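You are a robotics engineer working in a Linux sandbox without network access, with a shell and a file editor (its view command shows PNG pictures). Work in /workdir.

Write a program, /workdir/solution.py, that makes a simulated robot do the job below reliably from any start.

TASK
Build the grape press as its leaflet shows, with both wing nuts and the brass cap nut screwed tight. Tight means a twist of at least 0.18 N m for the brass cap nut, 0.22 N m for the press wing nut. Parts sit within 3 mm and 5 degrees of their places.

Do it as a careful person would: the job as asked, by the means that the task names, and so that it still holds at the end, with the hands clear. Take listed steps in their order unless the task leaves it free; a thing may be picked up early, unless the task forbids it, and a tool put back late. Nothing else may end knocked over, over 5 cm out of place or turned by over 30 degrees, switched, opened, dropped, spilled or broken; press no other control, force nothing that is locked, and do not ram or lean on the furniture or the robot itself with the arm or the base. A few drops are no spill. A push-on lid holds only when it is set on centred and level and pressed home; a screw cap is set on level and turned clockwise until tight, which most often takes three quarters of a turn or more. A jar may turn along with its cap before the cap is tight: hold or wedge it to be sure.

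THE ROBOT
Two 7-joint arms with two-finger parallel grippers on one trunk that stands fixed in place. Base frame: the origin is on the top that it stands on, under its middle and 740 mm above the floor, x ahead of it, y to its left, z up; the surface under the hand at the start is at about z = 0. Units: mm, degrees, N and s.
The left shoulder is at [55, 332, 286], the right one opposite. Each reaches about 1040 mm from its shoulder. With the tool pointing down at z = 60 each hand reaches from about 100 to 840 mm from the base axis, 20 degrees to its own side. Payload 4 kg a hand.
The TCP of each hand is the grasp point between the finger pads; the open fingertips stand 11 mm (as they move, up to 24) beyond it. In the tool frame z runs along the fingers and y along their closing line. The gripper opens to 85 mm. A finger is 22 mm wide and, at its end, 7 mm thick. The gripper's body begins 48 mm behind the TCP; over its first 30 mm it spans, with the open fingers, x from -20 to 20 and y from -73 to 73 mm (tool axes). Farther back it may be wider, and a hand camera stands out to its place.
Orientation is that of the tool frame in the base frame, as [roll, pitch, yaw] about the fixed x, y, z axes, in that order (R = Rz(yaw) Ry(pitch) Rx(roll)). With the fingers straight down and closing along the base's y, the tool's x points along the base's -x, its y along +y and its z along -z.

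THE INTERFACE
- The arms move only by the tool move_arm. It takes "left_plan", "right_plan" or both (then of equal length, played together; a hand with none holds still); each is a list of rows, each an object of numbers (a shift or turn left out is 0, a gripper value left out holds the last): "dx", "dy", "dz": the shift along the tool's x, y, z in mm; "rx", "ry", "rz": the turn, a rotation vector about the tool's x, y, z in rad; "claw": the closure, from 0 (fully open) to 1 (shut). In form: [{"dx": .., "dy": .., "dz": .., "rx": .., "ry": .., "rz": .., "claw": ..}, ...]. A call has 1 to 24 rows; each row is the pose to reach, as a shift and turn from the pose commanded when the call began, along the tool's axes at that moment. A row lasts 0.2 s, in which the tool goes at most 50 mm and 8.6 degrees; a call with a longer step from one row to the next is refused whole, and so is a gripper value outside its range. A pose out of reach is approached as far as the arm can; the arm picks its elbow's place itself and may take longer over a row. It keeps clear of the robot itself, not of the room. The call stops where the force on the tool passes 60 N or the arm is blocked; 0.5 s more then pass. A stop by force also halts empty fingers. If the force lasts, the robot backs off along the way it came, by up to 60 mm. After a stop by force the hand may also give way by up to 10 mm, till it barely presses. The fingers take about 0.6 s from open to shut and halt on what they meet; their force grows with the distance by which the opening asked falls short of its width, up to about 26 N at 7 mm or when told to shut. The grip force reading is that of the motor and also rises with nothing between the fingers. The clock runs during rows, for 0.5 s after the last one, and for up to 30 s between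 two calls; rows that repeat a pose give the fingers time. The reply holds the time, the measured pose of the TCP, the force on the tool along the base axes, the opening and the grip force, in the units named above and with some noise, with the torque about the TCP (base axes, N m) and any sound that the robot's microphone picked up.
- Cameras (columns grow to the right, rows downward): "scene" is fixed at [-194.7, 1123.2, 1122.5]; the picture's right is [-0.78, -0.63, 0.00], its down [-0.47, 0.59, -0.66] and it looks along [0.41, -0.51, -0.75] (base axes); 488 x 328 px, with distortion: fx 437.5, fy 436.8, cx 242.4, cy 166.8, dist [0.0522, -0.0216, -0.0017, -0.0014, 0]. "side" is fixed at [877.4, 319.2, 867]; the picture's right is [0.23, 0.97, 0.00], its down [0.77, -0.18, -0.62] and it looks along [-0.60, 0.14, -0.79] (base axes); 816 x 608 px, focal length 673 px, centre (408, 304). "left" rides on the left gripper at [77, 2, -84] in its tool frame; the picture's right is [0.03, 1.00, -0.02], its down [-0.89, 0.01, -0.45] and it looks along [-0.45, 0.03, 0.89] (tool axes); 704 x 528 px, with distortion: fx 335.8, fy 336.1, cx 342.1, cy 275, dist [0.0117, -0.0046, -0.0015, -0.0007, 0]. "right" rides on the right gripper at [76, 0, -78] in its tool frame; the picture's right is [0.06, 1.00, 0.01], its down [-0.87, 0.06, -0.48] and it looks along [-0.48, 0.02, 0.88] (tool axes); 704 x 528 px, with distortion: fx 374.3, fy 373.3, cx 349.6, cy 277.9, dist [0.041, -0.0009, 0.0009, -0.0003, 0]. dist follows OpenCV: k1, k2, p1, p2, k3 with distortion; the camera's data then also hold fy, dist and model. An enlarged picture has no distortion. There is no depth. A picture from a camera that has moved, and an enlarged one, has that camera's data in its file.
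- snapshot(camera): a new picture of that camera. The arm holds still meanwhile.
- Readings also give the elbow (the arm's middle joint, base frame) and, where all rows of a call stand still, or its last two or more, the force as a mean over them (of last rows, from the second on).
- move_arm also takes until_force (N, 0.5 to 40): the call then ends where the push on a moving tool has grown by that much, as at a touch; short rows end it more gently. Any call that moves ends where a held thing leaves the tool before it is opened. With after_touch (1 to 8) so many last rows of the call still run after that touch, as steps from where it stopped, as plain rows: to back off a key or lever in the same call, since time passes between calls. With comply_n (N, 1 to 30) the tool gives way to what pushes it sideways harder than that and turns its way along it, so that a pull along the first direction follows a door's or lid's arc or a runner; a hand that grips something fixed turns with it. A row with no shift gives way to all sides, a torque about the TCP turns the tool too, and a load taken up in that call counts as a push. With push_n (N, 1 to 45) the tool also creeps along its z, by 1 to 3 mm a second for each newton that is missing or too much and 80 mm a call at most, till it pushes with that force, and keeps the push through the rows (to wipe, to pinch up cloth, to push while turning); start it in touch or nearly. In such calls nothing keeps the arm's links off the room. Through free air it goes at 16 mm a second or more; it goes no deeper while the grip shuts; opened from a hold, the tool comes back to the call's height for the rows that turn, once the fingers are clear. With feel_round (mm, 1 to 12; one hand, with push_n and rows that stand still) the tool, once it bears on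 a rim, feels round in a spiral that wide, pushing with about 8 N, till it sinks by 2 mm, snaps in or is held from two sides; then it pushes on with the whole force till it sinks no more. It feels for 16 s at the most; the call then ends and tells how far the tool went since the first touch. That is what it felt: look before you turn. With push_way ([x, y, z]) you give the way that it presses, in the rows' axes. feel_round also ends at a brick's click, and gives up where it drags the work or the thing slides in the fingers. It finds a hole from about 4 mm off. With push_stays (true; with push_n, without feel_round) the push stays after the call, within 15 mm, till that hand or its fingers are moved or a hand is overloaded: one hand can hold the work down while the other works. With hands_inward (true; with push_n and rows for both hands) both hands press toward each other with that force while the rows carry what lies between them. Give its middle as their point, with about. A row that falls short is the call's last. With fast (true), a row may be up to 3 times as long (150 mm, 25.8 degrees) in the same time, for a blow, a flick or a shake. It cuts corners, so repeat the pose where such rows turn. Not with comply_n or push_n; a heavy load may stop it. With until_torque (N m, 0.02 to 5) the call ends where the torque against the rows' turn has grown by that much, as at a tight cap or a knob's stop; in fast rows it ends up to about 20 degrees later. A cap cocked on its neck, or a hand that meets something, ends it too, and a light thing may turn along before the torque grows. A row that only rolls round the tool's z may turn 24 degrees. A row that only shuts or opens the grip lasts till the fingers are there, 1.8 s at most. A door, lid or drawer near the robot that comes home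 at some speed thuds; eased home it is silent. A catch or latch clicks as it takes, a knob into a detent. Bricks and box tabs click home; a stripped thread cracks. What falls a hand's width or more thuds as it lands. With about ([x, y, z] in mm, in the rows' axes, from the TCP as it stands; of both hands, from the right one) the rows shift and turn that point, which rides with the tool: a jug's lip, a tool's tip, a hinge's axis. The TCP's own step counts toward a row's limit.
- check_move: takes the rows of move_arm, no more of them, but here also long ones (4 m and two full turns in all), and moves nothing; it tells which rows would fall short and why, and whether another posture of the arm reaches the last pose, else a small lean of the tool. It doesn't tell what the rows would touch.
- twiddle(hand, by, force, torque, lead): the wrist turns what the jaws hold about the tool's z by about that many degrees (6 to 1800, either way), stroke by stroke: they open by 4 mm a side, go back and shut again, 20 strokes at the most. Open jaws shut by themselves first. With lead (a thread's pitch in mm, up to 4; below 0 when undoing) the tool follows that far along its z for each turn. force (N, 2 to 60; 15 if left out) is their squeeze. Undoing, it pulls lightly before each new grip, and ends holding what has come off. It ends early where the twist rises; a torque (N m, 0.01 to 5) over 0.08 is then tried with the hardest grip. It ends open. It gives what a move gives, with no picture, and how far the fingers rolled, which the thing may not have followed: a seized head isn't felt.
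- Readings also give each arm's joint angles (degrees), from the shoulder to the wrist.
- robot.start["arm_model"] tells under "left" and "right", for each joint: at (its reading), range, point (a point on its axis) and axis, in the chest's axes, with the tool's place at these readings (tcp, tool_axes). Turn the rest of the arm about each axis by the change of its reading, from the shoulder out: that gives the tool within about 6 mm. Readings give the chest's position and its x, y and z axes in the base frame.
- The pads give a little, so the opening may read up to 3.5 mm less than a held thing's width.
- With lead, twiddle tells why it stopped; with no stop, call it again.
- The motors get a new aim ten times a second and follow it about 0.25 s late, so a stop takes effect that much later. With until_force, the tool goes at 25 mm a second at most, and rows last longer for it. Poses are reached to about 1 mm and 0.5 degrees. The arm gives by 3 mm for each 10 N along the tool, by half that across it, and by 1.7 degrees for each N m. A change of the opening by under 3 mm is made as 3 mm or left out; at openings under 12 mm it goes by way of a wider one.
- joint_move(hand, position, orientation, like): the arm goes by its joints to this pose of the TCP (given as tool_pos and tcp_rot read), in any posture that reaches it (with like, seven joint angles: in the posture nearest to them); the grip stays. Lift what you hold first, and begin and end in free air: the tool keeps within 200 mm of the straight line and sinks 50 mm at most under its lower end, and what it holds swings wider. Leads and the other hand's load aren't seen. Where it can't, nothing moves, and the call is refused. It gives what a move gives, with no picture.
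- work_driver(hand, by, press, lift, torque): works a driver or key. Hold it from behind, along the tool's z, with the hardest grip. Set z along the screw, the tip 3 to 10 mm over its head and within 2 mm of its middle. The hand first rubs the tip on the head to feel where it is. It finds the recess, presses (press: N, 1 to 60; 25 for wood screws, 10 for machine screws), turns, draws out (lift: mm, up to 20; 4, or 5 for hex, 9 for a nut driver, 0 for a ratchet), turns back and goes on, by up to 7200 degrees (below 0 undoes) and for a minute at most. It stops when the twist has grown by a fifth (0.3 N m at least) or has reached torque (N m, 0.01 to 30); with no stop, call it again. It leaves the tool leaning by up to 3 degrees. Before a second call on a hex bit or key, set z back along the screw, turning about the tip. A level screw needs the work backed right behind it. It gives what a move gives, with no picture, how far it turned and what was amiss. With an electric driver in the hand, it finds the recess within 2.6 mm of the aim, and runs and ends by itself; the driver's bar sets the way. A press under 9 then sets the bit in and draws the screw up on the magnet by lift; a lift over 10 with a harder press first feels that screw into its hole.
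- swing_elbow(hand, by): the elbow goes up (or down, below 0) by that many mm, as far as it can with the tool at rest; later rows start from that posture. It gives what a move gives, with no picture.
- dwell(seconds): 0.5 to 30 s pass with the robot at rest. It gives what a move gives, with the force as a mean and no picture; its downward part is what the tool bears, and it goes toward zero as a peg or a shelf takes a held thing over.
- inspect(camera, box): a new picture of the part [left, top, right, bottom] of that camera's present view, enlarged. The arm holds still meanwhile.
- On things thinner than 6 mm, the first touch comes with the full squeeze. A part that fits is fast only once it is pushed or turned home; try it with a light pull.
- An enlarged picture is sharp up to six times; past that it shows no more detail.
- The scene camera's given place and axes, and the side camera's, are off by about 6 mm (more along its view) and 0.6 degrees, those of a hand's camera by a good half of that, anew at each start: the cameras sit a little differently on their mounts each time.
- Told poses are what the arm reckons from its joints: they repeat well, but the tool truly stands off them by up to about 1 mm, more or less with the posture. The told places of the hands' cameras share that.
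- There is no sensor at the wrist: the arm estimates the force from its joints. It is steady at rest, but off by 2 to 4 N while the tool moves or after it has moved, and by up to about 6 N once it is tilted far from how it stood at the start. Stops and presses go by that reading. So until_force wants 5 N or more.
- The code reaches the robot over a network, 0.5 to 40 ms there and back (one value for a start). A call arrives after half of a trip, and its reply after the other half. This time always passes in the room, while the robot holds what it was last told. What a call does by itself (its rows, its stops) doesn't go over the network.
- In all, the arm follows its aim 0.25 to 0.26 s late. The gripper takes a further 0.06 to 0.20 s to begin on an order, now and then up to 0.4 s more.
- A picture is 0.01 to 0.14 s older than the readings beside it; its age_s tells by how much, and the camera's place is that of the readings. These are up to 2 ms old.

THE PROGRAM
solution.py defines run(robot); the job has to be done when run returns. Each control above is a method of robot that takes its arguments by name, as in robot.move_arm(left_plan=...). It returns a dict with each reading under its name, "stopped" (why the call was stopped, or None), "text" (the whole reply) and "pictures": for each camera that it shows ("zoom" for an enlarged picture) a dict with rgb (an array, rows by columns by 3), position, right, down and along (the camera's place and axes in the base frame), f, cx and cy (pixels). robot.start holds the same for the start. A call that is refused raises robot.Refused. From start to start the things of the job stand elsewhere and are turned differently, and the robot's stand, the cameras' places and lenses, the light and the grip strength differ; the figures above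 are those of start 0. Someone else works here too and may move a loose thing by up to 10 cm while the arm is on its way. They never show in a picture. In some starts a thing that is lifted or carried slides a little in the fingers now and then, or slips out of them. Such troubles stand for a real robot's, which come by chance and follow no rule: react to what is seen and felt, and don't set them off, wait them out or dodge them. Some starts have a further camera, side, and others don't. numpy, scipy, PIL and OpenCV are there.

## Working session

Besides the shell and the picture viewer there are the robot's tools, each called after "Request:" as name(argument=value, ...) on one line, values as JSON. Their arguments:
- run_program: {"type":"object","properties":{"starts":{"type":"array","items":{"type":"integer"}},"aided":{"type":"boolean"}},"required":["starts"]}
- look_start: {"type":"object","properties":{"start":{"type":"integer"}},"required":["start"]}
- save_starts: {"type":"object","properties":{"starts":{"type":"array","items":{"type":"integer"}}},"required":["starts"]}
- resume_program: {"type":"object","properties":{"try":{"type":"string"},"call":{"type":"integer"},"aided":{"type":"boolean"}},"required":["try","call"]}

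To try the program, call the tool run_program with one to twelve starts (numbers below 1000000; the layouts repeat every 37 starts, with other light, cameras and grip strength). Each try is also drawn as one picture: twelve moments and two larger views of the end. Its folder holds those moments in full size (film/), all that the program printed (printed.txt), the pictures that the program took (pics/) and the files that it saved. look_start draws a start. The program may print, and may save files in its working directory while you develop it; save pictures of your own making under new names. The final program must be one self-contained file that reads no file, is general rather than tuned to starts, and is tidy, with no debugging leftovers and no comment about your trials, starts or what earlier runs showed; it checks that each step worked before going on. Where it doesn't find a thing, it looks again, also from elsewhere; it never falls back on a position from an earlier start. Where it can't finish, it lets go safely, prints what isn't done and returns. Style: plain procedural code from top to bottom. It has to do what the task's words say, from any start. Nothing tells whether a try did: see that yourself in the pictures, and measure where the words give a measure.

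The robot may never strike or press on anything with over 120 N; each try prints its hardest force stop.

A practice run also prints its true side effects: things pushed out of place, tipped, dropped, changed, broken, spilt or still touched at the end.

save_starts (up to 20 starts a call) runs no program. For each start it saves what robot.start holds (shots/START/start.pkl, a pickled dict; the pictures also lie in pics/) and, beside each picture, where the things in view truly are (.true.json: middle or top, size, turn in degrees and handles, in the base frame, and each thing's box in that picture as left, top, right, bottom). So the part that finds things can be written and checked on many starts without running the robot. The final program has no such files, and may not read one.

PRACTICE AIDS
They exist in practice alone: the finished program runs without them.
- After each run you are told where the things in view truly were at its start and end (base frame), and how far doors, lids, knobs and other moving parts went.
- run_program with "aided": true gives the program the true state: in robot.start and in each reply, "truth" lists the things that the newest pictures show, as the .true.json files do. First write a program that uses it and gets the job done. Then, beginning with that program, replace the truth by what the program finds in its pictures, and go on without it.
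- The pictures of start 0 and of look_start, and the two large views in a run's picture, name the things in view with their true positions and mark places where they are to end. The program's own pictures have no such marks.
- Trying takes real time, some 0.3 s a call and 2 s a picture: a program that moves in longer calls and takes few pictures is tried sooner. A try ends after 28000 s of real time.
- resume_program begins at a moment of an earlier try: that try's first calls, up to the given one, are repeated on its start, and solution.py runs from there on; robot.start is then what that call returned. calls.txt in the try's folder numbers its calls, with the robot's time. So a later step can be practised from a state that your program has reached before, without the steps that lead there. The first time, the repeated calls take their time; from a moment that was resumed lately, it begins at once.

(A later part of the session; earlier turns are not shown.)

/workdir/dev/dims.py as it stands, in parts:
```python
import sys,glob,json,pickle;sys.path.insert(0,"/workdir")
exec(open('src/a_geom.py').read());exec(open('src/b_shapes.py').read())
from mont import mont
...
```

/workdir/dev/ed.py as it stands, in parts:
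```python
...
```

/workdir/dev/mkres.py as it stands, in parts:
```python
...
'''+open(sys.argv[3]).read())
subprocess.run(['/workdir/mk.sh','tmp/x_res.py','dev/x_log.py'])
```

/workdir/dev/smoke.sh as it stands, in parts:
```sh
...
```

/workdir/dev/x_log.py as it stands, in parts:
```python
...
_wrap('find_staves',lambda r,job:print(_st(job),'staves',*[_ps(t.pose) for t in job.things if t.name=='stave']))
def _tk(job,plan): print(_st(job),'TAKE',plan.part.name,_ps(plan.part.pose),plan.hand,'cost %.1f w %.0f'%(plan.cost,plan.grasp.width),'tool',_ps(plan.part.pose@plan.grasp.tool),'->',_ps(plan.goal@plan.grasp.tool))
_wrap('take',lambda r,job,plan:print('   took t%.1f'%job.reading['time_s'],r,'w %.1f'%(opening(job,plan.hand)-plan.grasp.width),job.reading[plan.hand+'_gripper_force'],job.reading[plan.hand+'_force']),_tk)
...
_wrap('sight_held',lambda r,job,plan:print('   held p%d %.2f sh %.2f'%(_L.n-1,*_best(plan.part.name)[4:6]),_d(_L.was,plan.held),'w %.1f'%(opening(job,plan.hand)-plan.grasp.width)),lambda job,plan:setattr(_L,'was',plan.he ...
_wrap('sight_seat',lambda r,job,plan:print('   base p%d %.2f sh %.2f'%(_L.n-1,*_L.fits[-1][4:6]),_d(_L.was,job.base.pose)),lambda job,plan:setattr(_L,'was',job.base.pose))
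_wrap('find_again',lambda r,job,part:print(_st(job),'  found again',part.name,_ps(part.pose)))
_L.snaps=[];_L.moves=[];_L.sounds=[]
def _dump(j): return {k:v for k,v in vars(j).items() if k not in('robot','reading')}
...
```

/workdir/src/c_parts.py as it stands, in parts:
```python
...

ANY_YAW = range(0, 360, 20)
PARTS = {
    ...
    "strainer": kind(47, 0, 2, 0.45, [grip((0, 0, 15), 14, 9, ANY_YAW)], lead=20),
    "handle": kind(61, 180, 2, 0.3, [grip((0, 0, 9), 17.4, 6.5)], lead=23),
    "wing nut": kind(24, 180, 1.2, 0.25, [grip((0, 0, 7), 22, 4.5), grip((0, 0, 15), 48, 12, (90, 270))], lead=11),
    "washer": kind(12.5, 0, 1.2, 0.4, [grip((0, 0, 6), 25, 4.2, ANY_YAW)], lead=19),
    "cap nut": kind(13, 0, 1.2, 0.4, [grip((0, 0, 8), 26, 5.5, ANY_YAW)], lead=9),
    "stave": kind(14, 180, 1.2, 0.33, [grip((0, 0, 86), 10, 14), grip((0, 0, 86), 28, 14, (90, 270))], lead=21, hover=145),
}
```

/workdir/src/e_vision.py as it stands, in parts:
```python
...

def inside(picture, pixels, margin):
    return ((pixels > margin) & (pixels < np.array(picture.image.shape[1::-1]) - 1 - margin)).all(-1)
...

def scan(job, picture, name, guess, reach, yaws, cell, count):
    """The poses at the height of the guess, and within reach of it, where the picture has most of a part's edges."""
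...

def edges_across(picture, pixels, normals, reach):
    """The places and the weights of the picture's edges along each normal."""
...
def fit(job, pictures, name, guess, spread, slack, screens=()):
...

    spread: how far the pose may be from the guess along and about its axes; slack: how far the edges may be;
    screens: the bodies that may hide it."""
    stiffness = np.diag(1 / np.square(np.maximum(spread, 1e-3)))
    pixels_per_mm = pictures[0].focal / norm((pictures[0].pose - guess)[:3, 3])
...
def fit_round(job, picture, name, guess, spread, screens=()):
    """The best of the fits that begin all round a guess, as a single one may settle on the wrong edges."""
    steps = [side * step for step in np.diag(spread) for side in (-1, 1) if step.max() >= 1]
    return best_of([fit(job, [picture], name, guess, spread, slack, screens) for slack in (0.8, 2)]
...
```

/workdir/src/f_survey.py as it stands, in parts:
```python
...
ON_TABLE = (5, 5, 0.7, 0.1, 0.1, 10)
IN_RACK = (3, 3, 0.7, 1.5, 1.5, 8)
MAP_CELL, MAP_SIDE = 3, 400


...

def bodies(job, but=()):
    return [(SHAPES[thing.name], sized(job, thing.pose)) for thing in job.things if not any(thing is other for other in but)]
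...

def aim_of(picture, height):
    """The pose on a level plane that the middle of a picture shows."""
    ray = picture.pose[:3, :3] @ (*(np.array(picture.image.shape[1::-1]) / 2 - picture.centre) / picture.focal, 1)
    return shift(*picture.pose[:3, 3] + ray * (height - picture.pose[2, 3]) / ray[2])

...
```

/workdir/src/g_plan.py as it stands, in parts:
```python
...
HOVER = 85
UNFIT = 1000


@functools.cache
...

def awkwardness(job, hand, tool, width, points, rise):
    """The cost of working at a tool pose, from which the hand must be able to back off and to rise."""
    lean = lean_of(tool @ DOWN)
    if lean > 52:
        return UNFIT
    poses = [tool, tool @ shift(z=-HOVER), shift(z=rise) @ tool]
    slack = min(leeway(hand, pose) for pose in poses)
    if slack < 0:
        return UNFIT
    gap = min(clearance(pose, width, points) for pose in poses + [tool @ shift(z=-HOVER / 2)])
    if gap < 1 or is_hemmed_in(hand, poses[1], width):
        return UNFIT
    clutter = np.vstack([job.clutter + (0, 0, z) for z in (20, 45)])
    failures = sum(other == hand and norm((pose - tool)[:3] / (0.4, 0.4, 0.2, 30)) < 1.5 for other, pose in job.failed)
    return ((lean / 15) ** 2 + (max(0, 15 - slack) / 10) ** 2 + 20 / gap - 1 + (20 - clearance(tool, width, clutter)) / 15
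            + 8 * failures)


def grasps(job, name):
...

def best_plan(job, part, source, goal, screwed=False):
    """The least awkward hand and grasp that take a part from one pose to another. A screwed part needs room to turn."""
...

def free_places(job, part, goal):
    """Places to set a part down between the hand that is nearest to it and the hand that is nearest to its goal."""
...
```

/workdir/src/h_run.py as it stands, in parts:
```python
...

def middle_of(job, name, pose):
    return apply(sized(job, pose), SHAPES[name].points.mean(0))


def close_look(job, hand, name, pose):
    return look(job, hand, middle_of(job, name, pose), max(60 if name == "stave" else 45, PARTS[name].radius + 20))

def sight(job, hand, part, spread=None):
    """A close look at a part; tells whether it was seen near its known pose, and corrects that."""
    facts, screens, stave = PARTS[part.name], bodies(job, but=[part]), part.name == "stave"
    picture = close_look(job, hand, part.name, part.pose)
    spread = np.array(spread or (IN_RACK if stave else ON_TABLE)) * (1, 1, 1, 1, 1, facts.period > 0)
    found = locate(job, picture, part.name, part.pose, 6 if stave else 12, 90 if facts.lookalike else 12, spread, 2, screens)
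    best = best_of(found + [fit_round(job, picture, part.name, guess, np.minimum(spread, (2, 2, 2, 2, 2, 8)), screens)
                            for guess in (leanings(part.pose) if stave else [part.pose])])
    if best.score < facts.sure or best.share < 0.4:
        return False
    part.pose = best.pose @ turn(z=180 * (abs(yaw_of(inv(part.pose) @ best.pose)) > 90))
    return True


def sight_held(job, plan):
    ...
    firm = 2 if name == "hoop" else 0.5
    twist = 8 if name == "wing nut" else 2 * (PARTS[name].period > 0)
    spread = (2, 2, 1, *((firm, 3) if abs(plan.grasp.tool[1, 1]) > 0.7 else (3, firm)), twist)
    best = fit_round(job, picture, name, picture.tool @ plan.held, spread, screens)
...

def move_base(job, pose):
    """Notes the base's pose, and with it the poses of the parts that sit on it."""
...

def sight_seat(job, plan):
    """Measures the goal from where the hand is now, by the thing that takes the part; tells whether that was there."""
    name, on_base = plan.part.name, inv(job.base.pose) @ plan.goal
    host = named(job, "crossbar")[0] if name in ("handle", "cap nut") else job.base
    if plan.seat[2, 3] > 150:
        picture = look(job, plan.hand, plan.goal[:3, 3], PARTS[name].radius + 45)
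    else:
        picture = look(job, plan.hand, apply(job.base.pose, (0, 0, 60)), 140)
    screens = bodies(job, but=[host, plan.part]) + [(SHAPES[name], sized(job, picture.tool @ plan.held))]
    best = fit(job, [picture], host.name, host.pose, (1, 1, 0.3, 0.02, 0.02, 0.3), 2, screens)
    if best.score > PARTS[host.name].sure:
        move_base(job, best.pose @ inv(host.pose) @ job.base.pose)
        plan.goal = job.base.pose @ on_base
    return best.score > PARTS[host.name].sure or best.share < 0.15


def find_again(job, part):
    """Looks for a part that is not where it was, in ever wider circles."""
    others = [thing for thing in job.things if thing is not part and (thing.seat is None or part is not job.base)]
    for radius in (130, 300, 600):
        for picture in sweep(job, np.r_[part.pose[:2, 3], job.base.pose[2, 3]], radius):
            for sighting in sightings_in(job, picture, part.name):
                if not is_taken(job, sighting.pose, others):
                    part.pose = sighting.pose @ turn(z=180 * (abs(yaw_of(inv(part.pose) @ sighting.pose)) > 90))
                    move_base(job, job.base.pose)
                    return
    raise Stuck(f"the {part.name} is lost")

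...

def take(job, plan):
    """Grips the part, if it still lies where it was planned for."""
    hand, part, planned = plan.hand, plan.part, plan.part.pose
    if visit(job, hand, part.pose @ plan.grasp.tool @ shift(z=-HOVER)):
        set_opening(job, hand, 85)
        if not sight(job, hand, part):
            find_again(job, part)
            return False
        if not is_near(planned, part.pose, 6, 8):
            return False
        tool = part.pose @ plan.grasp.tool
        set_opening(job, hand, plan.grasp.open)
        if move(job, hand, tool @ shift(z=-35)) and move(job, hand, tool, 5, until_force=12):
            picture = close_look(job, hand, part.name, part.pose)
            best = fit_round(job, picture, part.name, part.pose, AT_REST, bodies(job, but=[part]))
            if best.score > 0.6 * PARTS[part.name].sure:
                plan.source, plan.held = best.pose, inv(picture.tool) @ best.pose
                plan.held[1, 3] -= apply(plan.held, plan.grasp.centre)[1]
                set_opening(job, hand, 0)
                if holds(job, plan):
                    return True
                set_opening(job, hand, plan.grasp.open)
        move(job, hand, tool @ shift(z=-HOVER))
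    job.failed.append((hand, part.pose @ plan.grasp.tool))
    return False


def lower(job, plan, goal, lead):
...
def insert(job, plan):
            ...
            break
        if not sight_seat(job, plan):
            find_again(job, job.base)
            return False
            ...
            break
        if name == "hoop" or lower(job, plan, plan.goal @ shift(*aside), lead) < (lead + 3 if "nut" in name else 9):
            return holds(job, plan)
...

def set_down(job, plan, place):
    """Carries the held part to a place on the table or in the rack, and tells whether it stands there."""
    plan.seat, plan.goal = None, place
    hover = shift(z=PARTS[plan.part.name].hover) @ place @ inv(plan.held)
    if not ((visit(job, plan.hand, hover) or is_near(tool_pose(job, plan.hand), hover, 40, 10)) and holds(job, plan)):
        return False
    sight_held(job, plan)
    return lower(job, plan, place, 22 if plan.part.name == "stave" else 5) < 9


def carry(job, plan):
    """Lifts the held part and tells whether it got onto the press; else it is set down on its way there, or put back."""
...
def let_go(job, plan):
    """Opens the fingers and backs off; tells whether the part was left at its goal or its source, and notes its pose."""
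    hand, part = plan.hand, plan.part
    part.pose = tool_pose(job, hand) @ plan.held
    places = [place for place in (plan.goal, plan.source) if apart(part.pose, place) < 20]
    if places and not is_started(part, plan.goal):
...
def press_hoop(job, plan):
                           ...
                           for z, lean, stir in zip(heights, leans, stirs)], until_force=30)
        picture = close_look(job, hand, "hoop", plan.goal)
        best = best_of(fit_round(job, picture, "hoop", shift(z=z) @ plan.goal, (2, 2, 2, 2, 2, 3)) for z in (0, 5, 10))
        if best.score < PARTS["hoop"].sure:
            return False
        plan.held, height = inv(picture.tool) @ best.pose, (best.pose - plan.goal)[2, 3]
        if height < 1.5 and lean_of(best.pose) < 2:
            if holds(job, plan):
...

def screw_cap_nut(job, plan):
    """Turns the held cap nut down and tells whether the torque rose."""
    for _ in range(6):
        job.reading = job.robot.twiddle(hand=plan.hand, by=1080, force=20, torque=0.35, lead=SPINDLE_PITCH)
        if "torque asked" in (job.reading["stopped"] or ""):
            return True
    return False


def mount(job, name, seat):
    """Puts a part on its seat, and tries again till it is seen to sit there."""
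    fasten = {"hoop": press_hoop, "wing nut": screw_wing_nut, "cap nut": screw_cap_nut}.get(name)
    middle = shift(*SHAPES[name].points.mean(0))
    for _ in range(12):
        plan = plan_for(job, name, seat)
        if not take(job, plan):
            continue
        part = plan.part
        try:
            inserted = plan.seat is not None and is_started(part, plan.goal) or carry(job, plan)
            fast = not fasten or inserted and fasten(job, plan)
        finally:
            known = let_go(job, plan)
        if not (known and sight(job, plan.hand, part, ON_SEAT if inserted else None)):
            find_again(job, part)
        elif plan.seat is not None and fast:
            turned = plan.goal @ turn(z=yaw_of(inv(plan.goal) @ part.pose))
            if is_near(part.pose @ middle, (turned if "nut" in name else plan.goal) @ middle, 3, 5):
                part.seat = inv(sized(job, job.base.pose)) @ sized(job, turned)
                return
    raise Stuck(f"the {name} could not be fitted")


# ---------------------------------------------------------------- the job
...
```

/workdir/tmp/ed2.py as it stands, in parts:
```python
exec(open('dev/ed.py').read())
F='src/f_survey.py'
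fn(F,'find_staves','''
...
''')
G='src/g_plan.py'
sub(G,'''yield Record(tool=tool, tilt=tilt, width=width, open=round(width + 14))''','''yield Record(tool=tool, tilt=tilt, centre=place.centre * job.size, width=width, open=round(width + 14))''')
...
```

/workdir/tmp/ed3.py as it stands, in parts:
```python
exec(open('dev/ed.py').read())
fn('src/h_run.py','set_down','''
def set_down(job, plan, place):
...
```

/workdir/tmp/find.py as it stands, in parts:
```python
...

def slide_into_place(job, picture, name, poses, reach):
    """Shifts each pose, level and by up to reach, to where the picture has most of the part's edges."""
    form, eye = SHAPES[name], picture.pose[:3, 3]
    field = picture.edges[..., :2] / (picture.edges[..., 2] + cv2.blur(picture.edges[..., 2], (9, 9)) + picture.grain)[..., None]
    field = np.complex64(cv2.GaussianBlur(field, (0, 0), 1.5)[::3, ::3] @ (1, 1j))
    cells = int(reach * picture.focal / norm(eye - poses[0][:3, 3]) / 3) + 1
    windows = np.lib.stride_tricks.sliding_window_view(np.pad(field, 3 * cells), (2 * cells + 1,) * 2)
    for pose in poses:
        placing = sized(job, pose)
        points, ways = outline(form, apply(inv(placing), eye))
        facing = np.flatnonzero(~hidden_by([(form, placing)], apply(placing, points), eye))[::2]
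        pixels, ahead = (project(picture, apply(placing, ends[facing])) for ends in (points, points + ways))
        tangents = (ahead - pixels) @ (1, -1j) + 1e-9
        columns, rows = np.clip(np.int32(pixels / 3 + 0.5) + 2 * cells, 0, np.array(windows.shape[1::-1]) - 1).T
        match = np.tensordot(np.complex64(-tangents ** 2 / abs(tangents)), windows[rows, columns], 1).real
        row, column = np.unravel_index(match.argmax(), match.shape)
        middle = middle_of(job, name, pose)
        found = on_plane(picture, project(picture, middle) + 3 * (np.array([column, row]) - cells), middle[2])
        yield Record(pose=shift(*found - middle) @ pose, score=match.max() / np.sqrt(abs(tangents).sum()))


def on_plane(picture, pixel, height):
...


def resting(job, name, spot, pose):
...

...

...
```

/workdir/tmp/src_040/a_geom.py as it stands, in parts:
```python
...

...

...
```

View /workdir/tmp/m.png

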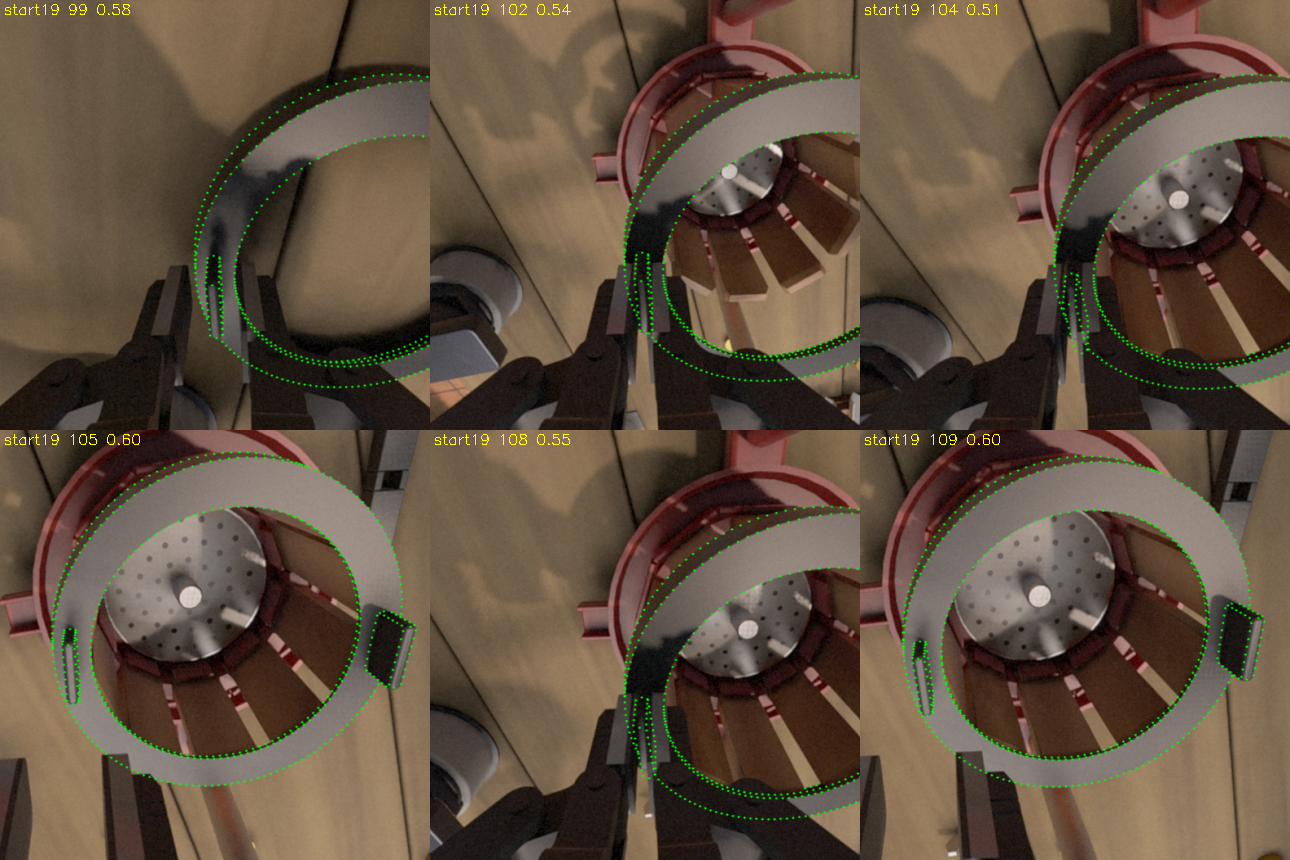

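```bash
cd /workdir && cp -r src tmp/src_041 && cat > tmp/ed1.py <<'E'
exec(open('dev/ed.py').read())
# ---- geometry
sub('src/a_geom.py','import itertools\n','import itertools\nimport re\n')
sub('src/a_geom.py','''def is_near(''','''def is_fallen(pose):
    return lean_of(pose) > 15


def is_near(''')
open('src/a_geom.py','a').write('''
def level_steps(pose, sizes):
    """Six steps along a pose's own axes, which shift and turn it by these sizes along the level axes nearest to them."""
    return np.diag(np.maximum(sizes, 1e-3)) @ np.kron(np.eye(2), turn(*swing(pose[2, :3], (0, 0, 1)))[:3, :3])

''')
# ---- parts
fn('src/c_parts.py','kind','''
def kind(radius, period, cell, sure, grips=(), lead=0, lookalike=0, hover=85, host="base", falls=()):
    """period: the turn that leaves it unchanged; cell: the grid to seek it on; sure: the score of a true sighting;
    lead: how far it slides to its seat; lookalike: the turn that leaves it almost unchanged; hover: how high
    over its seat it is looked at; host: what shows where that seat is; falls: its lean and roll when fallen over."""
    return Record(radius=radius, period=period, cell=cell, sure=sure, grips=grips, lead=lead, lookalike=lookalike, hover=hover,
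                  host=host, falls=falls)
''')
sub('src/c_parts.py','17.4, 6.5)], lead=23)','17.4, 6.5)], lead=23, host="crossbar")')
sub('src/c_parts.py','(90, 270))], lead=11)','(90, 270))], lead=11,\n                     host="washer", falls=[(124, 0), (90, 0), (90, 20), (90, -20)])')
sub('src/c_parts.py','ANY_YAW)], lead=19)','ANY_YAW)], lead=19, falls=[(90, 0)])')
sub('src/c_parts.py','ANY_YAW)], lead=9)','ANY_YAW)], lead=9, host="crossbar", falls=[(90, 0)])')
sub('src/c_parts.py','lead=21, hover=145)','lead=21, hover=145,\n                  falls=[(90, 0), (90, 90), (60, 0), (30, 0)])')
sub('src/c_parts.py','ANY_YAW = range(0, 360, 20)','ANY_YAW = range(10, 360, 20)')
# ---- vision
sub('src/e_vision.py','''def inside(''','''def on_plane(picture, pixel, height):
    """The point of a level plane that a pixel shows."""
    ray = picture.pose[:3, :3] @ (*(pixel - picture.centre) / picture.focal, 1)
    return picture.pose[:3, 3] + ray * (height - picture.pose[2, 3]) / ray[2]


def inside(''')
sub('src/e_vision.py','''def scan(''','''def middle_of(job, name, pose):
    return apply(sized(job, pose), SHAPES[name].points.mean(0))


def scan(''')
sub('src/e_vision.py','''def edges_across(''','''def slide_into_place(job, picture, name, poses, reach):
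    """Shifts each pose, level and by up to reach, to where the picture has most of the part's edges."""
    form, eye = SHAPES[name], picture.pose[:3, 3]
    strength = picture.edges[..., 2]
    field = picture.edges[..., :2] / (strength + cv2.blur(strength, (9, 9)) + picture.grain)[..., None]
    field = np.complex64(cv2.GaussianBlur(field, (0, 0), 1.5)[::3, ::3] @ (1, 1j))
    cells = int(reach * picture.focal / eye[2] / 3) + 1
    windows = np.lib.stride_tricks.sliding_window_view(np.pad(field, 3 * cells), (2 * cells + 1,) * 2)
    for pose in poses:
        placing, middle = sized(job, pose), middle_of(job, name, pose)
        points, ways = outline(form, apply(inv(placing), eye))
        facing = np.flatnonzero(~hidden_by([(form, placing)], apply(placing, points), eye))[::2]
        pixels, ahead = (project(picture, apply(placing, ends[facing])) for ends in (points, points + ways))
        tangents = (ahead - pixels) @ (1, -1j) + 1e-9
        columns, rows = np.clip(np.int32(pixels / 3 + 0.5) + 2 * cells, 0, np.array(windows.shape[1::-1]) - 1).T
        match = np.tensordot(np.complex64(-tangents ** 2 / abs(tangents)), windows[rows, columns], 1).real
        offset = 3 * (np.array(np.unravel_index(match.argmax(), match.shape))[::-1] - cells)
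        found = on_plane(picture, project(picture, middle) + offset, middle[2])
        yield Record(pose=shift(*found - middle) @ pose, score=match.max() / np.sqrt(abs(tangents).sum()))


def edges_across(''')
sub('src/e_vision.py','along and about its axes; slack','along and about level axes; slack')
sub('src/e_vision.py','stiffness = np.diag(1 / np.square(np.maximum(spread, 1e-3)))','stiffness = inv(level_steps(guess, spread).T @ level_steps(guess, spread))')
sub('src/e_vision.py','for step in np.diag(spread) for side in (-1, 1) if step.max() >= 1]','for step in level_steps(guess, spread) for side in (-1, 1) if norm(step) > 0.9]')
# ---- survey
fn('src/f_survey.py','aim_of','''
def aim_of(picture, height):
    return shift(*on_plane(picture, np.array(picture.image.shape[1::-1]) / 2, height))
''')
sub('src/f_survey.py','IN_RACK = (3, 3, 0.7, 1.5, 1.5, 8)\n','IN_RACK = (3, 3, 0.7, 1.5, 1.5, 8)\nPERCHED = (4, 4, 4, 8, 8, 8)\n')
sub('src/f_survey.py','''def bodies(''','''def resting(job, name, spot, pose):
    """A part's pose, shifted so that it rests on a spot."""
    points = apply(sized(job, pose), SHAPES[name].points)
    return shift(*spot[:2] - points.mean(0)[:2], spot[2] - points[:, 2].min()) @ pose


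def bodies(''')
open('src/f_survey.py','a').write('''

def wipe_out(job, picture, things):
    """Wipes the edges of these things out of a picture."""
    known, screens = np.zeros((*picture.image.shape[:2], 2), np.float32), [(SHAPES[thing.name], sized(job, thing.pose)) for thing in things]
    for thing in things:
        view = edges_in_view(job, picture, thing.name, thing.pose, screens)
        for a, b in zip(*[project(picture, apply(sized(job, thing.pose), view.points + along * view.ways)) for along in (-2, 2)]):
            doubled = -np.exp(2j * np.angle((b - a) @ (1, 1j)))
            cv2.line(known, a.round().astype(int), b.round().astype(int), (doubled.real, doubled.imag), 5)
    picture.edges[(known * picture.edges[..., :2]).sum(2) > 0.85 * picture.edges[..., 2], :2] = 0


def fresh(job, name, sightings, others):
    """The sightings of a part, the best first, without those that fall on a better one or on one of the other things."""
    middles, kept = [middle_of(job, thing.name, thing.pose) for thing in others], []
    for sighting in sorted(sightings, key=lambda sighting: -sighting.score):
        middle = middle_of(job, name, sighting.pose)
        if not (is_taken(job, sighting.pose, []) or norm(middles - middle, axis=1).min() < 10
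                or any(is_near(sighting.pose, better.pose, 20, 20) for better in kept)):
            kept.append(sighting)
    return kept


def guesses_in(job, picture, name, spot, others):
    """The poses, upright or fallen over, that a picture suggests for a part near a spot of the table."""
    upright = locate(job, picture, name, shift(*spot), 220, 180, ON_TABLE, 12 if PARTS[name].radius < 65 else 2)
    yaws = np.arange(0, 360, 700 / norm(np.ptp(SHAPES[name].points, axis=0)))
    poses = [resting(job, name, spot + (x, y, 0), turn(z=yaw) @ turn(x=lean) @ turn(z=roll))
             for x, y, yaw, (lean, roll) in itertools.product((-120, 0, 120), (-120, 0, 120), yaws, PARTS[name].falls)]
    fallen = sorted(slide_into_place(job, picture, name, poses, 70), key=lambda sighting: sighting.score)[-100:]
    return ([sighting.pose for sighting in fresh(job, name, upright, others)[:3]]
            + [fit(job, [picture], name, sighting.pose, ON_TABLE, 2).pose for sighting in fresh(job, name, fallen, others)[:8]])


def search(job, part, spot):
    """The sightings of a part near a spot that several views agree on. It may lie on the table or on something else."""
    moved = [thing for thing in job.things if thing is part or part is job.base and thing.seat is not None]
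    others, screens = [thing for thing in job.things if not any(thing is one for one in moved)], bodies(job, but=moved)
    name, pictures, sightings = part.name, [], []
    for hand, tool in views_of(job, SIDE, spot, 4):
        visit(job, hand, tool)
        pictures.append(look(job, hand, spot + (0, 0, 20), 180))
        wipe_out(job, pictures[-1], others)
    for picture in pictures:
        for guess in [part.pose] + guesses_in(job, picture, name, spot, others):
            ray = picture.pose[:3, 3] - middle_of(job, name, guess)
            level = fit(job, pictures, name, guess, ON_TABLE, 2, screens)
            perched = best_of(fit(job, pictures, name, shift(*ray * z / ray[2]) @ guess, PERCHED, 2, screens) for z in range(0, 140, 10))
            sightings.append(perched if perched.score > level.score + 0.05 and part is not job.base else level)
    return fresh(job, name, [sighting for sighting in sightings if sighting.score > max(0.25, 0.85 * PARTS[name].sure) and sighting.share > 0.45], others)
''')
# ---- planning
fn('src/g_plan.py','awkwardness','''
def awkwardness(job, hand, tool, width, points, rise):
    """The cost of working at a tool pose, from which the hand must be able to back off and to rise."""
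    lean = lean_of(tool @ DOWN)
    if lean > 59 or apply(tool, CAMERA_CORNER)[2] < job.base.pose[2, 3] + 3:
        return UNFIT
    poses = [tool, tool @ shift(z=-HOVER), shift(z=rise) @ tool]
    slack = min(leeway(hand, pose) for pose in poses)
    if slack < 0 or lean > 35 and norm(points - apply(tool, (0, 0, -WRIST_TO_TCP)), axis=1).min() < 110:
        return UNFIT
    points = points[norm(points[:, :2] - tool[:2, 3], axis=1) < 130 + lean + points[:, 2]]
    gap = min(clearance(pose, width, points) for pose in poses + [tool @ shift(z=-HOVER / 2)])
    if gap < 1 or is_hemmed_in(hand, poses[1], width):
        return UNFIT
    crowding = 20 - clearance(tool, width, np.vstack([job.clutter + (0, 0, z) for z in (20, 45)]))
    failures = sum(other == hand and norm((pose - tool)[:3] / (0.4, 0.4, 0.2, 30)) < 1.5 for other, pose in job.failed)
    return (lean / 15) ** 2 + (max(0, 15 - slack) / 10) ** 2 + 20 / gap - 1 + crowding * (1 + (lean / 22) ** 2) / 15 + 8 * failures
''')
sub('src/g_plan.py','< 130 + lean + points[:, 2]]','< 130 + 2 * lean + points[:, 2]]')
sub('src/d_arms.py','COLUMNS = shape(','CAMERA_CORNER = (103, 0, -76)\nCOLUMNS = shape(')
fn('src/g_plan.py','grasps','''
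def grasps(job, name, pose):
    """All the ways to take a part that has this pose, with the tool's pose in the part's frame before and after the grip.

    A fallen part is taken with a level closing line, and the pads square it up."""
    floor = max(apply(sized(job, pose), SHAPES[name].points)[:, 2].min(), job.base.pose[2, 3])
    for place, yaw in [(place, yaw) for place in PARTS[name].grips for yaw in place.yaws]:
        centre, width, room = place.centre * job.size, place.width * job.size, place.room * job.size
        frame, slant = shift(*centre) @ turn(z=yaw), 0
        if is_fallen(pose):
            x, y, z, height = (pose @ frame)[2]
            frame, slant, room = frame @ turn(y=np.degrees(np.arctan2(x, z))), np.degrees(np.arctan2(y, np.hypot(x, z))), height - floor - 0.5
        for tilt in TILTS if abs(slant) < 30 else ():
            inset = min(room / (np.cos(np.radians(tilt)) + abs(np.sin(np.radians(tilt)))), 13)
            corner = max(0, 11 - inset) * np.clip(tilt / 25, -1, 1)
            reach = turn(y=tilt) @ DOWN @ shift(-corner, 0, inset - fingertip(width))
            yield Record(before=frame @ turn(x=-slant) @ reach, tool=frame @ reach, tilt=tilt, slant=slant, centre=centre,
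                         width=width, open=round(width + 14))
''')
sub('src/g_plan.py','UNFIT = 1000\n','UNFIT = 1000\nTILTS = (0, -10, 10, -20, 20, -32, 32, -40, 40, -48, 48, -56)\n')
fn('src/g_plan.py','best_plan','''
def best_plan(job, part, source, goals, seat=None):
    """The least awkward hand and grasp that take a part from a pose to one of the goals.

    On its seat a nut needs room to turn. A tilt that brings the camera low spoils the view."""
    points, screwed, costs = obstacles(job, but=part), seat is not None and "nut" in part.name, {}

    def cost_at(hand, tool, width, rise):
        key = hand, width, (tool.round(2) + 0).tobytes()
        if key not in costs:
            costs[key] = awkwardness(job, hand, tool, width, points, rise)
        return costs[key]

    best = Record(cost=UNFIT, part=part)
    for grasp, hand in itertools.product(sorted(grasps(job, part.name, source), key=lambda grasp: abs(grasp.tilt)), SIDE):
        if screwed and (grasp.tilt or grasp.width > 35) or (grasp.tilt / 15) ** 2 > best.cost:
            continue
        taking = (cost_at(hand, source @ grasp.before, grasp.open, 40) + 0.3 * (hand != job.hand) + abs(grasp.slant) / 10
                  + max(0, grasp.tilt - 20) * (0.3 if seat is None else 1))
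        for goal in goals:
            if taking < best.cost:
                cost = taking + max(cost_at(hand, goal @ turn(z=-angle) @ grasp.tool, grasp.open, PARTS[part.name].hover)
                                    for angle in range(0, 201 if screwed else 1, 40))
                if cost < best.cost:
                    best = Record(cost=cost, part=part, hand=hand, grasp=grasp, source=source, goal=goal, seat=seat)
    return best


def cheapest(plans):
    return min(plans, key=lambda plan: plan.cost)
''')
fn('src/g_plan.py','free_places','''
def free_spots(job, part, goal):
    """Spots to set a part down between the hand that is nearest to it and the hand that is nearest to its goal."""
    points = np.vstack([obstacles(job, but=part), job.clutter])
    among = ConvexHull([thing.pose[:2, 3] for thing in job.things] + [job.leaflet[:2, 3]] + [SHOULDER[hand][:2] for hand in SIDE]).equations
    shoulders = [min(SHOULDER.values(), key=lambda shoulder: norm(shoulder[:2] - pose[:2, 3])) for pose in (part.pose, goal)]

    def cost(spot):
        room = norm(points[:, :2] - spot[:2], axis=1).min() - PARTS[part.name].radius
        stretch = max(abs(norm(shoulder[:2] - spot[:2]) - 480) for shoulder in shoulders)
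        return UNFIT if room < 15 or (among @ (*spot[:2], 1)).max() > 0 else (stretch / 130) ** 4 + 60 / room

    spots = []
    for spot in sorted(spots_round(job.base.pose[:3, 3], 500, 25), key=cost):
        if len(spots) < 6 and cost(spot) < UNFIT and all(norm(spot - other) > 55 for other in spots):
            spots.append(spot)
    return spots
''')
E
python3 tmp/ed1.py && ./mk.sh
```

```text
1500 solution.py
```

```bash
cd /workdir && cat > tmp/ed2.py <<'E'
exec(open('dev/ed.py').read())
fn('src/g_plan.py','plan_for','''
def righting_plan(job, part, goal):
    """How to stand a fallen part up again, or else to lay it where that can be done. A squat part tips the last bit by itself."""
    def places(pose):
        return [resting(job, part.name, spot, turn(z=yaw) @ pose) for spot in spots for yaw in ANY_YAW]

    def righting(pose):
        return best_plan(job, part, pose, places(turn(*swing(pose[:3, 2], (0, 0, 1)) * (1 if stave else 0.74)) @ pose))

    spots, stave = free_spots(job, part, goal), part.name == "stave"
    best = cheapest(map(righting, [part.pose] + [placed_on(job, part.pose, shift(z=100) @ turn(x=180))] * stave))
    if best.cost > 45:
        relay = best_plan(job, part, part.pose, [place for place in places(part.pose)[:72:2] if righting(place).cost < 35])
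        if relay.cost < best.cost - 35:
            return relay
    return best


def plan_for(job, name, seat):
    """How to bring a loose part to a seat, or to a better place on its way there if that is too awkward."""
    def likenesses(pose, free):
        return [pose @ turn(z=yaw) for yaw in (ANY_YAW if free or not PARTS[name].period else (0, 180))]

    def urgency(part):
        return min([apart(part.pose, other.pose) for other in loose if other is not part] + [apart(part.pose, job.base.pose) - 90, 35])

    goal = placed_on(job, job.base.pose, seat)
    goals, loose = likenesses(goal, "nut" in name), [thing for thing in named(job, name) if thing.seat is None]
    for part in loose:
        if is_fallen(part.pose) and (plan := righting_plan(job, part, goal)).cost < UNFIT:
            return plan
        if is_started(part, goal):
            loose, goals = [part], [end for end in goals if "nut" in name or abs(yaw_of(inv(end) @ part.pose)) <= 90]
    plans = []
    for part in sorted(loose, key=urgency):
        plans.append(best_plan(job, part, part.pose, goals, seat))
        if plans[-1].cost < 7:
            break
    best = cheapest(plans)
    least = best.cost
    for part in sorted(loose, key=lambda part: part is not best.part):
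        for spot in free_spots(job, part, goal) if least > 16 else []:
            for place in [shift(*spot) @ turn(z=yaw) for yaw in range(0, max(PARTS[name].period, 1), 45)]:
                onward = best_plan(job, part, place, goals, seat).cost + 8
                if onward < least:
                    relay = best_plan(job, part, part.pose, likenesses(place, False))
                    if relay.cost + onward < least:
                        best, least = relay, relay.cost + onward
    if least >= UNFIT:
        raise Stuck(f"the {name} is out of reach")
    return best
''')
fn('src/h_run.py','middle_of','')
fn('src/h_run.py','sight','''
def sight(job, hand, part, spread=None):
    """A close look at a part; tells whether it was seen near its known pose, and corrects that."""
    facts, screens, fallen = PARTS[part.name], bodies(job, but=[part]), is_fallen(part.pose)
    picture, stave = close_look(job, hand, part.name, part.pose), part.name == "stave" and not fallen
    spread = np.array(spread or (IN_RACK if stave or fallen else ON_TABLE)) * (1, 1, 1, 1, 1, facts.period > 0 or fallen)
    found = locate(job, picture, part.name, part.pose, 6 if stave else 12, 90 if facts.lookalike else 12, spread, 2, screens)
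    best = best_of(found + [fit_round(job, picture, part.name, guess, np.minimum(spread, (2, 2, 2, 2, 2, 8)), screens)
                            for guess in (leanings(part.pose) if stave else [part.pose])])
    if best.score < facts.sure or best.share < 0.4:
        return False
    part.pose = best.pose @ turn(z=180 * (abs(yaw_of(inv(part.pose) @ best.pose)) > 90))
    return True
''')
sub('src/h_run.py','''    twist = 8 if name == "wing nut" else 2 * (PARTS[name].period > 0)
''','''    twist = {"wing nut": 8, "hoop": 0.3}.get(name, 2 * (PARTS[name].period > 0))
''')
fn('src/h_run.py','sight_seat','''
def sight_seat(job, plan):
    """Measures the goal from where the hand is now, by the thing that takes the part; tells whether that was there."""
    facts, on_base = PARTS[plan.part.name], inv(job.base.pose) @ plan.goal
    host = min(named(job, facts.host), key=lambda thing: apart(thing.pose, plan.goal))
    if plan.seat[2, 3] > 150:
        picture = look(job, plan.hand, plan.goal[:3, 3], facts.radius + 45)
    else:
        picture = look(job, plan.hand, apply(job.base.pose, (0, 0, 60)), 140)
    spread = (2, 2, 0.3, 0.02, 0.02, 0.5 * (host.name != "washer"))
    best = fit_round(job, picture, host.name, host.pose, spread, bodies(job, but=[host]))
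    if best.score > PARTS[host.name].sure:
        move_base(job, best.pose @ inv(host.pose) @ job.base.pose)
        plan.goal = job.base.pose @ on_base
    return best.score > PARTS[host.name].sure or best.share < 0.15
''')
fn('src/h_run.py','find_again','''
def find_again(job, part):
    """Looks for a part that is not where it was, in ever wider circles."""
    centre = np.r_[middle_of(job, part.name, part.pose)[:2], job.base.pose[2, 3]]
    for spot in sorted(spots_round(centre, 540, 180), key=lambda spot: norm(spot - centre)):
        for sighting in search(job, part, spot):
            part.pose = sighting.pose @ turn(z=180 * (abs(yaw_of(inv(part.pose) @ sighting.pose)) > 90))
            move_base(job, job.base.pose)
            return
    raise Stuck(f"the {part.name} is lost")
''')
fn('src/h_run.py','take','''
def take(job, plan):
    """Grips the part, if it still lies where it was planned for."""
    hand, part, grasp = plan.hand, plan.part, plan.grasp
    part.pose = plan.source
    if visit(job, hand, part.pose @ grasp.before @ shift(z=-HOVER)):
        set_opening(job, hand, 85)
        if not sight(job, hand, part):
            find_again(job, part)
        if not is_near(plan.source, part.pose, 6, 8):
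            return False
        tool = part.pose @ grasp.before
        set_opening(job, hand, grasp.open)
        if move(job, hand, tool @ shift(z=-35)) and move(job, hand, tool, 5, until_force=12):
            picture = close_look(job, hand, part.name, part.pose)
            best = fit_round(job, picture, part.name, part.pose, AT_REST, bodies(job, but=[part]))
            if best.score > 0.6 * PARTS[part.name].sure:
                pinched = apply(inv(picture.tool) @ best.pose, grasp.centre) * (1, 0, 1)
                plan.source, plan.held = best.pose, shift(*pinched - apply(inv(grasp.tool), grasp.centre)) @ inv(grasp.tool)
                set_opening(job, hand, 0)
                if holds(job, plan):
                    return True
                set_opening(job, hand, grasp.open)
        move(job, hand, tool @ shift(z=-HOVER))
    job.failed.append((hand, part.pose @ grasp.before))
    return False
''')
sub('src/h_run.py','''        if not sight_seat(job, plan):
            find_again(job, job.base)''','''        plan.part.pose = tool_pose(job, hand) @ plan.held
        if not sight_seat(job, plan):
            find_again(job, job.base)''')
sub('src/h_run.py','(lead + 3 if "nut" in name else 9)','(lead + 3 if "nut" in name else 7)')
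fn('src/h_run.py','set_down','''
def set_down(job, plan, place):
    """Carries the held part to a place on the table or in the rack, and tells whether it rests there."""
    plan.seat, plan.goal = None, place
    hover = shift(z=PARTS[plan.part.name].hover) @ place @ inv(plan.held)
    if not ((visit(job, plan.hand, hover) or is_near(tool_pose(job, plan.hand), hover, 40, 10)) and holds(job, plan)):
        return False
    if plan.part.name == "stave":
        sight_held(job, plan)
    return lower(job, plan, place, 22) < 12
''')
sub('src/h_run.py','if apart(part.pose, place) < 20]','if apart(part.pose, place) < 20 and not is_fallen(place)]')
sub('src/h_run.py','whether the part was left at its goal or its source','whether the part was left upright at its goal or its source')
sub('src/h_run.py','(2, 2, 2, 2, 2, 3)) for z in (0, 5, 10))','(2, 2, 2, 2, 2, 0.3)) for z in (0, 5, 10))')
fn('src/h_run.py','screw_cap_nut','''
def screw_cap_nut(job, plan):
    """Turns the held cap nut down till it has twice borne the torque. The fingertips are kept off the handle."""
    lowest, stops = shift(z=4) @ plan.goal @ inv(plan.held), 0
    for _ in range(10):
        job.reading = job.robot.twiddle(hand=plan.hand, by=680, force=20, torque=0.35, lead=SPINDLE_PITCH)
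        borne = re.search(r"torque asked|at about ([\\d.]+) N m", job.reading["stopped"] or "")
        stops += bool(borne) and float(borne[1] or 0.35) > 0.2
        if stops == 2:
            return True
        here = tool_pose(job, plan.hand)
        move(job, plan.hand, shift(z=max(0, (lowest - here)[2, 3])) @ here)
    return False


def is_seated(job, plan):
    """Whether the part is at its goal. A nut is judged by its height, as tightening it may shift the whole press."""
    part, middle = plan.part, shift(*SHAPES[plan.part.name].points.mean(0))
    if "nut" in part.name:
        return is_started(part, plan.goal) and abs((part.pose - plan.goal)[2, 3]) < 3
    return is_near(part.pose @ middle, plan.goal @ middle, 3, 5)
''')
fn('src/h_run.py','mount','''
def mount(job, name, seat):
    """Puts a part on its seat, and tries again till it is seen to sit there."""
    fasten = {"hoop": press_hoop, "wing nut": screw_wing_nut, "cap nut": screw_cap_nut}.get(name)
    for _ in range(16):
        plan = plan_for(job, name, seat)
        if not take(job, plan):
            continue
        part = plan.part
        try:
            inserted = plan.seat is not None and is_started(part, plan.goal) or carry(job, plan)
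            fast = not fasten or inserted and fasten(job, plan)
        finally:
            known = let_go(job, plan)
        if not (known and sight(job, plan.hand, part, ON_SEAT if inserted else None)):
            find_again(job, part)
        elif inserted and not is_seated(plan):
            sight_seat(job, plan)
        if plan.seat is not None and fast and is_seated(plan):
            part.seat = seat @ turn(z=yaw_of(inv(job.base.pose @ seat) @ part.pose))
            move_base(job, job.base.pose)
            return
    raise Stuck(f"the {name} could not be fitted")
''')
sub('src/h_run.py','def is_seated(job, plan):','def is_seated(plan):')
sub('dev/x_log.py','''_wrap('sight_seat',lambda r,job,plan:print('   base p%d %.2f sh %.2f'%(_L.n-1,*_L.fits[-1][4:6])''','''_wrap('sight_seat',lambda r,job,plan:print('   base p%d %.2f sh %.2f'%(_L.n-1,*_best(_L.fits[-1][1])[4:6])''')
sub('dev/x_log.py',"_ps(plan.part.pose),plan.hand,'cost %.1f w %.0f'%(plan.cost,plan.grasp.width),'tool',_ps(plan.part.pose@plan.grasp.tool)","_ps(plan.source),plan.hand,'cost %.1f w %.0f'%(plan.cost,plan.grasp.width),'tilt',plan.grasp.tilt,_ps(plan.source@plan.grasp.before)")
sub('dev/x_log.py',"_L.snaps=[];","_wrap('search',lambda r,job,part,spot:print(_st(job),'  NOTE search',spot.round(),*['%.2f sh %.2f %s L%.0f'%(s.score,s.share,_ps(s.pose),lean_of(s.pose)) for s in r[:3]]))\n_L.snaps=[];")
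E
python3 tmp/ed2.py && ./mk.sh dev/x_log.py && grep -h short runs/041_*/printed.txt | awk '{print int($2+100)-100}' | sort -n | uniq -c | tr '\n' ';'; time dev/smoke.sh 041_start30,041_start27,041_start19
```

```text
1617 solution.py
     14 -2;     94 -1;     59 0;      7 1;      1 3;      3 4;      3 5;      3 6;      5 7;      7 8;      8 9;      2 10;      1 15;      1 18;      1 19;      2 20;== 041_start30
[t379 w10 p107] TAKE handle (408.8 34.8 -0.9 y71.5 l0.0) left cost 21.2 w 16 tilt -40 (406.4 27.7 26.9 y71.5 l40.0) -> (287.7 82.9 209.2 y-117.8 l40.0)
STUCK the cap nut could not be fitted
== 041_start27
[t190 w17 p240] TAKE stave (99.9 192.5 6.7 y89.0 l1.0) right cost 8.0 w 10 tilt -20 (98.2 188.4 105.8 y89.4 l19.9) -> (331.1 18.1 126.1 y-33.5 l20.0)
[t367 w25 p287] TAKE handle (445.4 -33.7 -3.3 y83.7 l0.0) left cost 21.6 w 18 tilt -40 (444.6 -41.2 24.6 y83.7 l40.0) -> (295.3 -35.9 220.6 y20.5 l40.0)
[t390 w28 p293] TAKE cap nut (150.5 -408.1 -3.2 y0.0 l0.0) left cost 13.4 w 26 tilt 32 (154.4 -405.9 25.1 y30.0 l32.0) -> (454.6 -179.4 25.1 y60.0 l32.0)
STUCK the cap nut could not be fitted
== 041_start19
[t376 w37 p466] TAKE handle (433.7 90.4 -3.4 y70.7 l0.0) left cost 8.4 w 18 tilt 20 (434.4 92.3 25.0 y70.7 l20.0) -> (301.3 79.1 225.9 y-102.1 l20.0)
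[t401 w41 p472] TAKE cap nut (46.2 -235.6 -2.9 y0.0 l0.0) left cost 6.6 w 27 tilt 20 (45.7 -234.1 25.1 y110.0 l20.0) -> (400.5 -94.9 25.1 y-140.0 l20.0)
STUCK the cap nut could not be fitted
real	0m44.177s
user	0m44.227s
sys	0m0.120s
```

```bash
cd /workdir && cat > tmp/t.py <<'E'
exec(open('dev/lib.py').read())
for R in ('042_start30','043_start30'):
    job,L,pic=opened(R);g=placed_on(job,job.base.pose,shift(z=208))
    for n in range(6):
        p=pic(n);o=[]
        for sp in ((2,2,2,2,2,.3),(1,1,2,2,2,.3)):
            b=best_of(fit_round(job,p,'cap nut',shift(z=z)@g,sp) for z in (0,5,10));o.append('%.2f %s l%.1f'%(b.score,(b.pose-g)[:3,3].round(1),lean_of(b.pose)))
        print(R,n,*o)
# washer as host
for S in (15,19,20,21,23,24,25,27,28,29,30):
    job,L,pic=opened(f'041_start{S}')
    for f in L['fits']:
        if f[1]=='base' and tuple(f[7][:3])==(1,1,.3):
            nxt=[g for g in L['fits'] if g[0]==f[0]+2]
            aft=[g for g in L['fits'] if g[0]==f[0]+5 and g[1]=='wing nut']
            if nxt and nxt[0][1]=='wing nut' and aft:
                p=pic(f[0]);nut=max(aft,key=lambda g:g[4])[3]
                job.things=[Record(name=n,pose=T) for n,T in p.things]
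                w=min(named(job,'washer'),key=lambda t:apart(t.pose,nut))
                b=fit_round(job,p,'washer',w.pose,(2,2,.3,.02,.02,0),bodies(job,but=[w]))
                print(S,f[0],'washer %.2f sh %.2f'%(b.score,b.share),(b.pose-nut)[:2,3].round(1),'base',(f[3]@inv(f[2])@w.pose-nut)[:2,3].round(1))
E
python3 tmp/t.py
```

```text
042_start30 0 0.76 [0.5 1.4 4.6] l0.3 0.76 [0.5 1.  4.1] l0.3
042_start30 1 0.80 [0.4 1.2 1.9] l0.3 0.80 [0.4 1.1 1.9] l0.2
042_start30 2 0.81 [-0.   1.1 -0. ] l0.6 0.81 [-0.  1. -0.] l0.4
042_start30 3 0.68 [-0.3  0.7  0.1] l0.1 0.68 [-0.4  0.7  0.2] l0.1
042_start30 4 0.69 [ 0.1  0.8 -0.2] l0.7 0.69 [ 0.1  0.8 -0.2] l0.6
042_start30 5 0.72 [0.  0.2 0.3] l0.3 0.73 [0.  0.1 0.3] l0.4
043_start30 0 0.78 [-0.2  0.8  5.4] l0.4 0.78 [-0.2  0.7  5.5] l0.4
043_start30 1 0.80 [0.  1.1 3.4] l0.2 0.80 [0.  1.1 3.5] l0.2
043_start30 2 0.72 [-0.1  0.6  1.2] l0.6 0.72 [-0.   0.6  1.2] l0.6
043_start30 3 0.72 [ 0.1  0.8 -0.1] l0.2 0.72 [ 0.1  0.8 -0. ] l0.2
043_start30 4 0.73 [-0.1  1.1 -0.1] l0.8 0.73 [ 0.1  1.1 -0.3] l0.4
043_start30 5 0.77 [-0.2  0.6  0.2] l0.5 0.77 [-0.2  0.6  0.3] l0.4
15 133 washer 0.77 sh 0.77 [ 0.3 -1.2] base [-0.1 -0.9]
19 130 washer 0.78 sh 0.81 [-0.6 -0.2] base [ 0.  -0.6]
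19 152 washer 0.72 sh 0.82 [0.4 0.5] base [0.3 0.2]
20 146 washer 0.51 sh 0.82 [-0.4  1.1] base [-0.   0.3]
20 168 washer 0.59 sh 0.79 [0.3 0.6] base [0.2 0.8]
21 129 washer 0.71 sh 0.78 [ 0.4 -0.4] base [ 0.3 -0.2]
21 150 washer 0.76 sh 0.83 [ 0.2 -1.1] base [ 0.3 -0.4]
23 127 washer 0.72 sh 0.81 [0.7 0. ] base [-0.  -0.1]
23 150 washer 0.69 sh 0.82 [-0.1 -0.3] base [0.4 0.3]
24 128 washer 0.75 sh 0.84 [ 0.3 -0.4] base [-0.4 -0.6]
25 125 washer 0.72 sh 0.81 [ 0.5 -2.3] base [ 0.4 -2.3]
25 156 washer 0.61 sh 0.83 [2.4 3.9] base [2.  3.3]
27 121 washer 0.78 sh 0.79 [-1.3  0.3] base [-0.2  0.5]
27 141 washer 0.70 sh 0.82 [ 0.6 -0.6] base [ 0.8 -0.3]
28 123 washer 0.62 sh 0.82 [-0.6 -1.1] base [-0.2 -0.6]
28 149 washer 0.74 sh 0.81 [ 0.1 -0.2] base [0.3 0.3]
29 121 washer 0.78 sh 0.82 [0.5 0.4] base [ 0.6 -0.2]
29 140 washer 0.67 sh 0.81 [ 0.7 -0.4] base [ 0.3 -0.5]
30 123 washer 0.67 sh 0.81 [ 0.7 -0.3] base [ 0.6 -0.3]
30 141 washer 0.75 sh 0.82 [0.4 0.9] base [0.9 0.7]
```

```bash
cd /workdir && cat > tmp/ed3.py <<'E'
exec(open('dev/ed.py').read())
sub('src/h_run.py','''def move_base(''','''def sight_started(job, plan):
    """Measures, without backing off, how far a part has gone onto its seat; tells whether it was seen there."""
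    name = plan.part.name
    picture = close_look(job, plan.hand, name, plan.goal)
    best = best_of(fit_round(job, picture, name, shift(z=z) @ plan.goal, (2, 2, 2, 2, 2, 0.3)) for z in (0, 5, 10))
    if best.score > PARTS[name].sure:
        plan.part.pose, plan.held = best.pose, inv(picture.tool) @ best.pose
    return best.score > PARTS[name].sure


def move_base(''')
sub('src/h_run.py','''        picture = close_look(job, hand, "hoop", plan.goal)
        best = best_of(fit_round(job, picture, "hoop", shift(z=z) @ plan.goal, (2, 2, 2, 2, 2, 0.3)) for z in (0, 5, 10))
        if best.score < PARTS["hoop"].sure:
            return False
        plan.held, height = inv(picture.tool) @ best.pose, (best.pose - plan.goal)[2, 3]
        if height < 1.5 and lean_of(best.pose) < 2:''','''        if not sight_started(job, plan):
            break
        height = (plan.part.pose - plan.goal)[2, 3]
        if height < 1.5 and lean_of(plan.part.pose) < 2:''')
sub('src/h_run.py','''        if stops == 2:
            return True
        here =''','''        if stops == 2:
            return sight_started(job, plan)
        here =''')
E
python3 tmp/ed3.py && ./mk.sh dev/x_log.py && dev/smoke.sh 041_start30 11
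cat > dev/x_drop.py <<'E'
def run(robot):
    job=_state(robot);job.hand='left'
    k=sum(t.seat is not None for t in job.things)-1
    name,seat=steps(job)[k]
    part=min([t for t in named(job,name) if t.seat is None],key=lambda t:apart(t.pose,tool_pose(job,'left')))
    set_opening(job,'left',85)
    find_again(job,part)
    mount(job,name,seat)
E
python3 dev/mkres.py 041_start16 end dev/x_drop.py
```

```text
1625 solution.py
== 041_start30
[t171 w6 p41] TAKE handle (408.8 34.8 -0.9 y71.5 l0.0) left cost 20.9 w 16 tilt -40 (406.4 27.7 26.9 y71.5 l40.0) -> (288.0 83.1 208.9 y-117.7 l40.0)
1642 solution.py
calls 303
```

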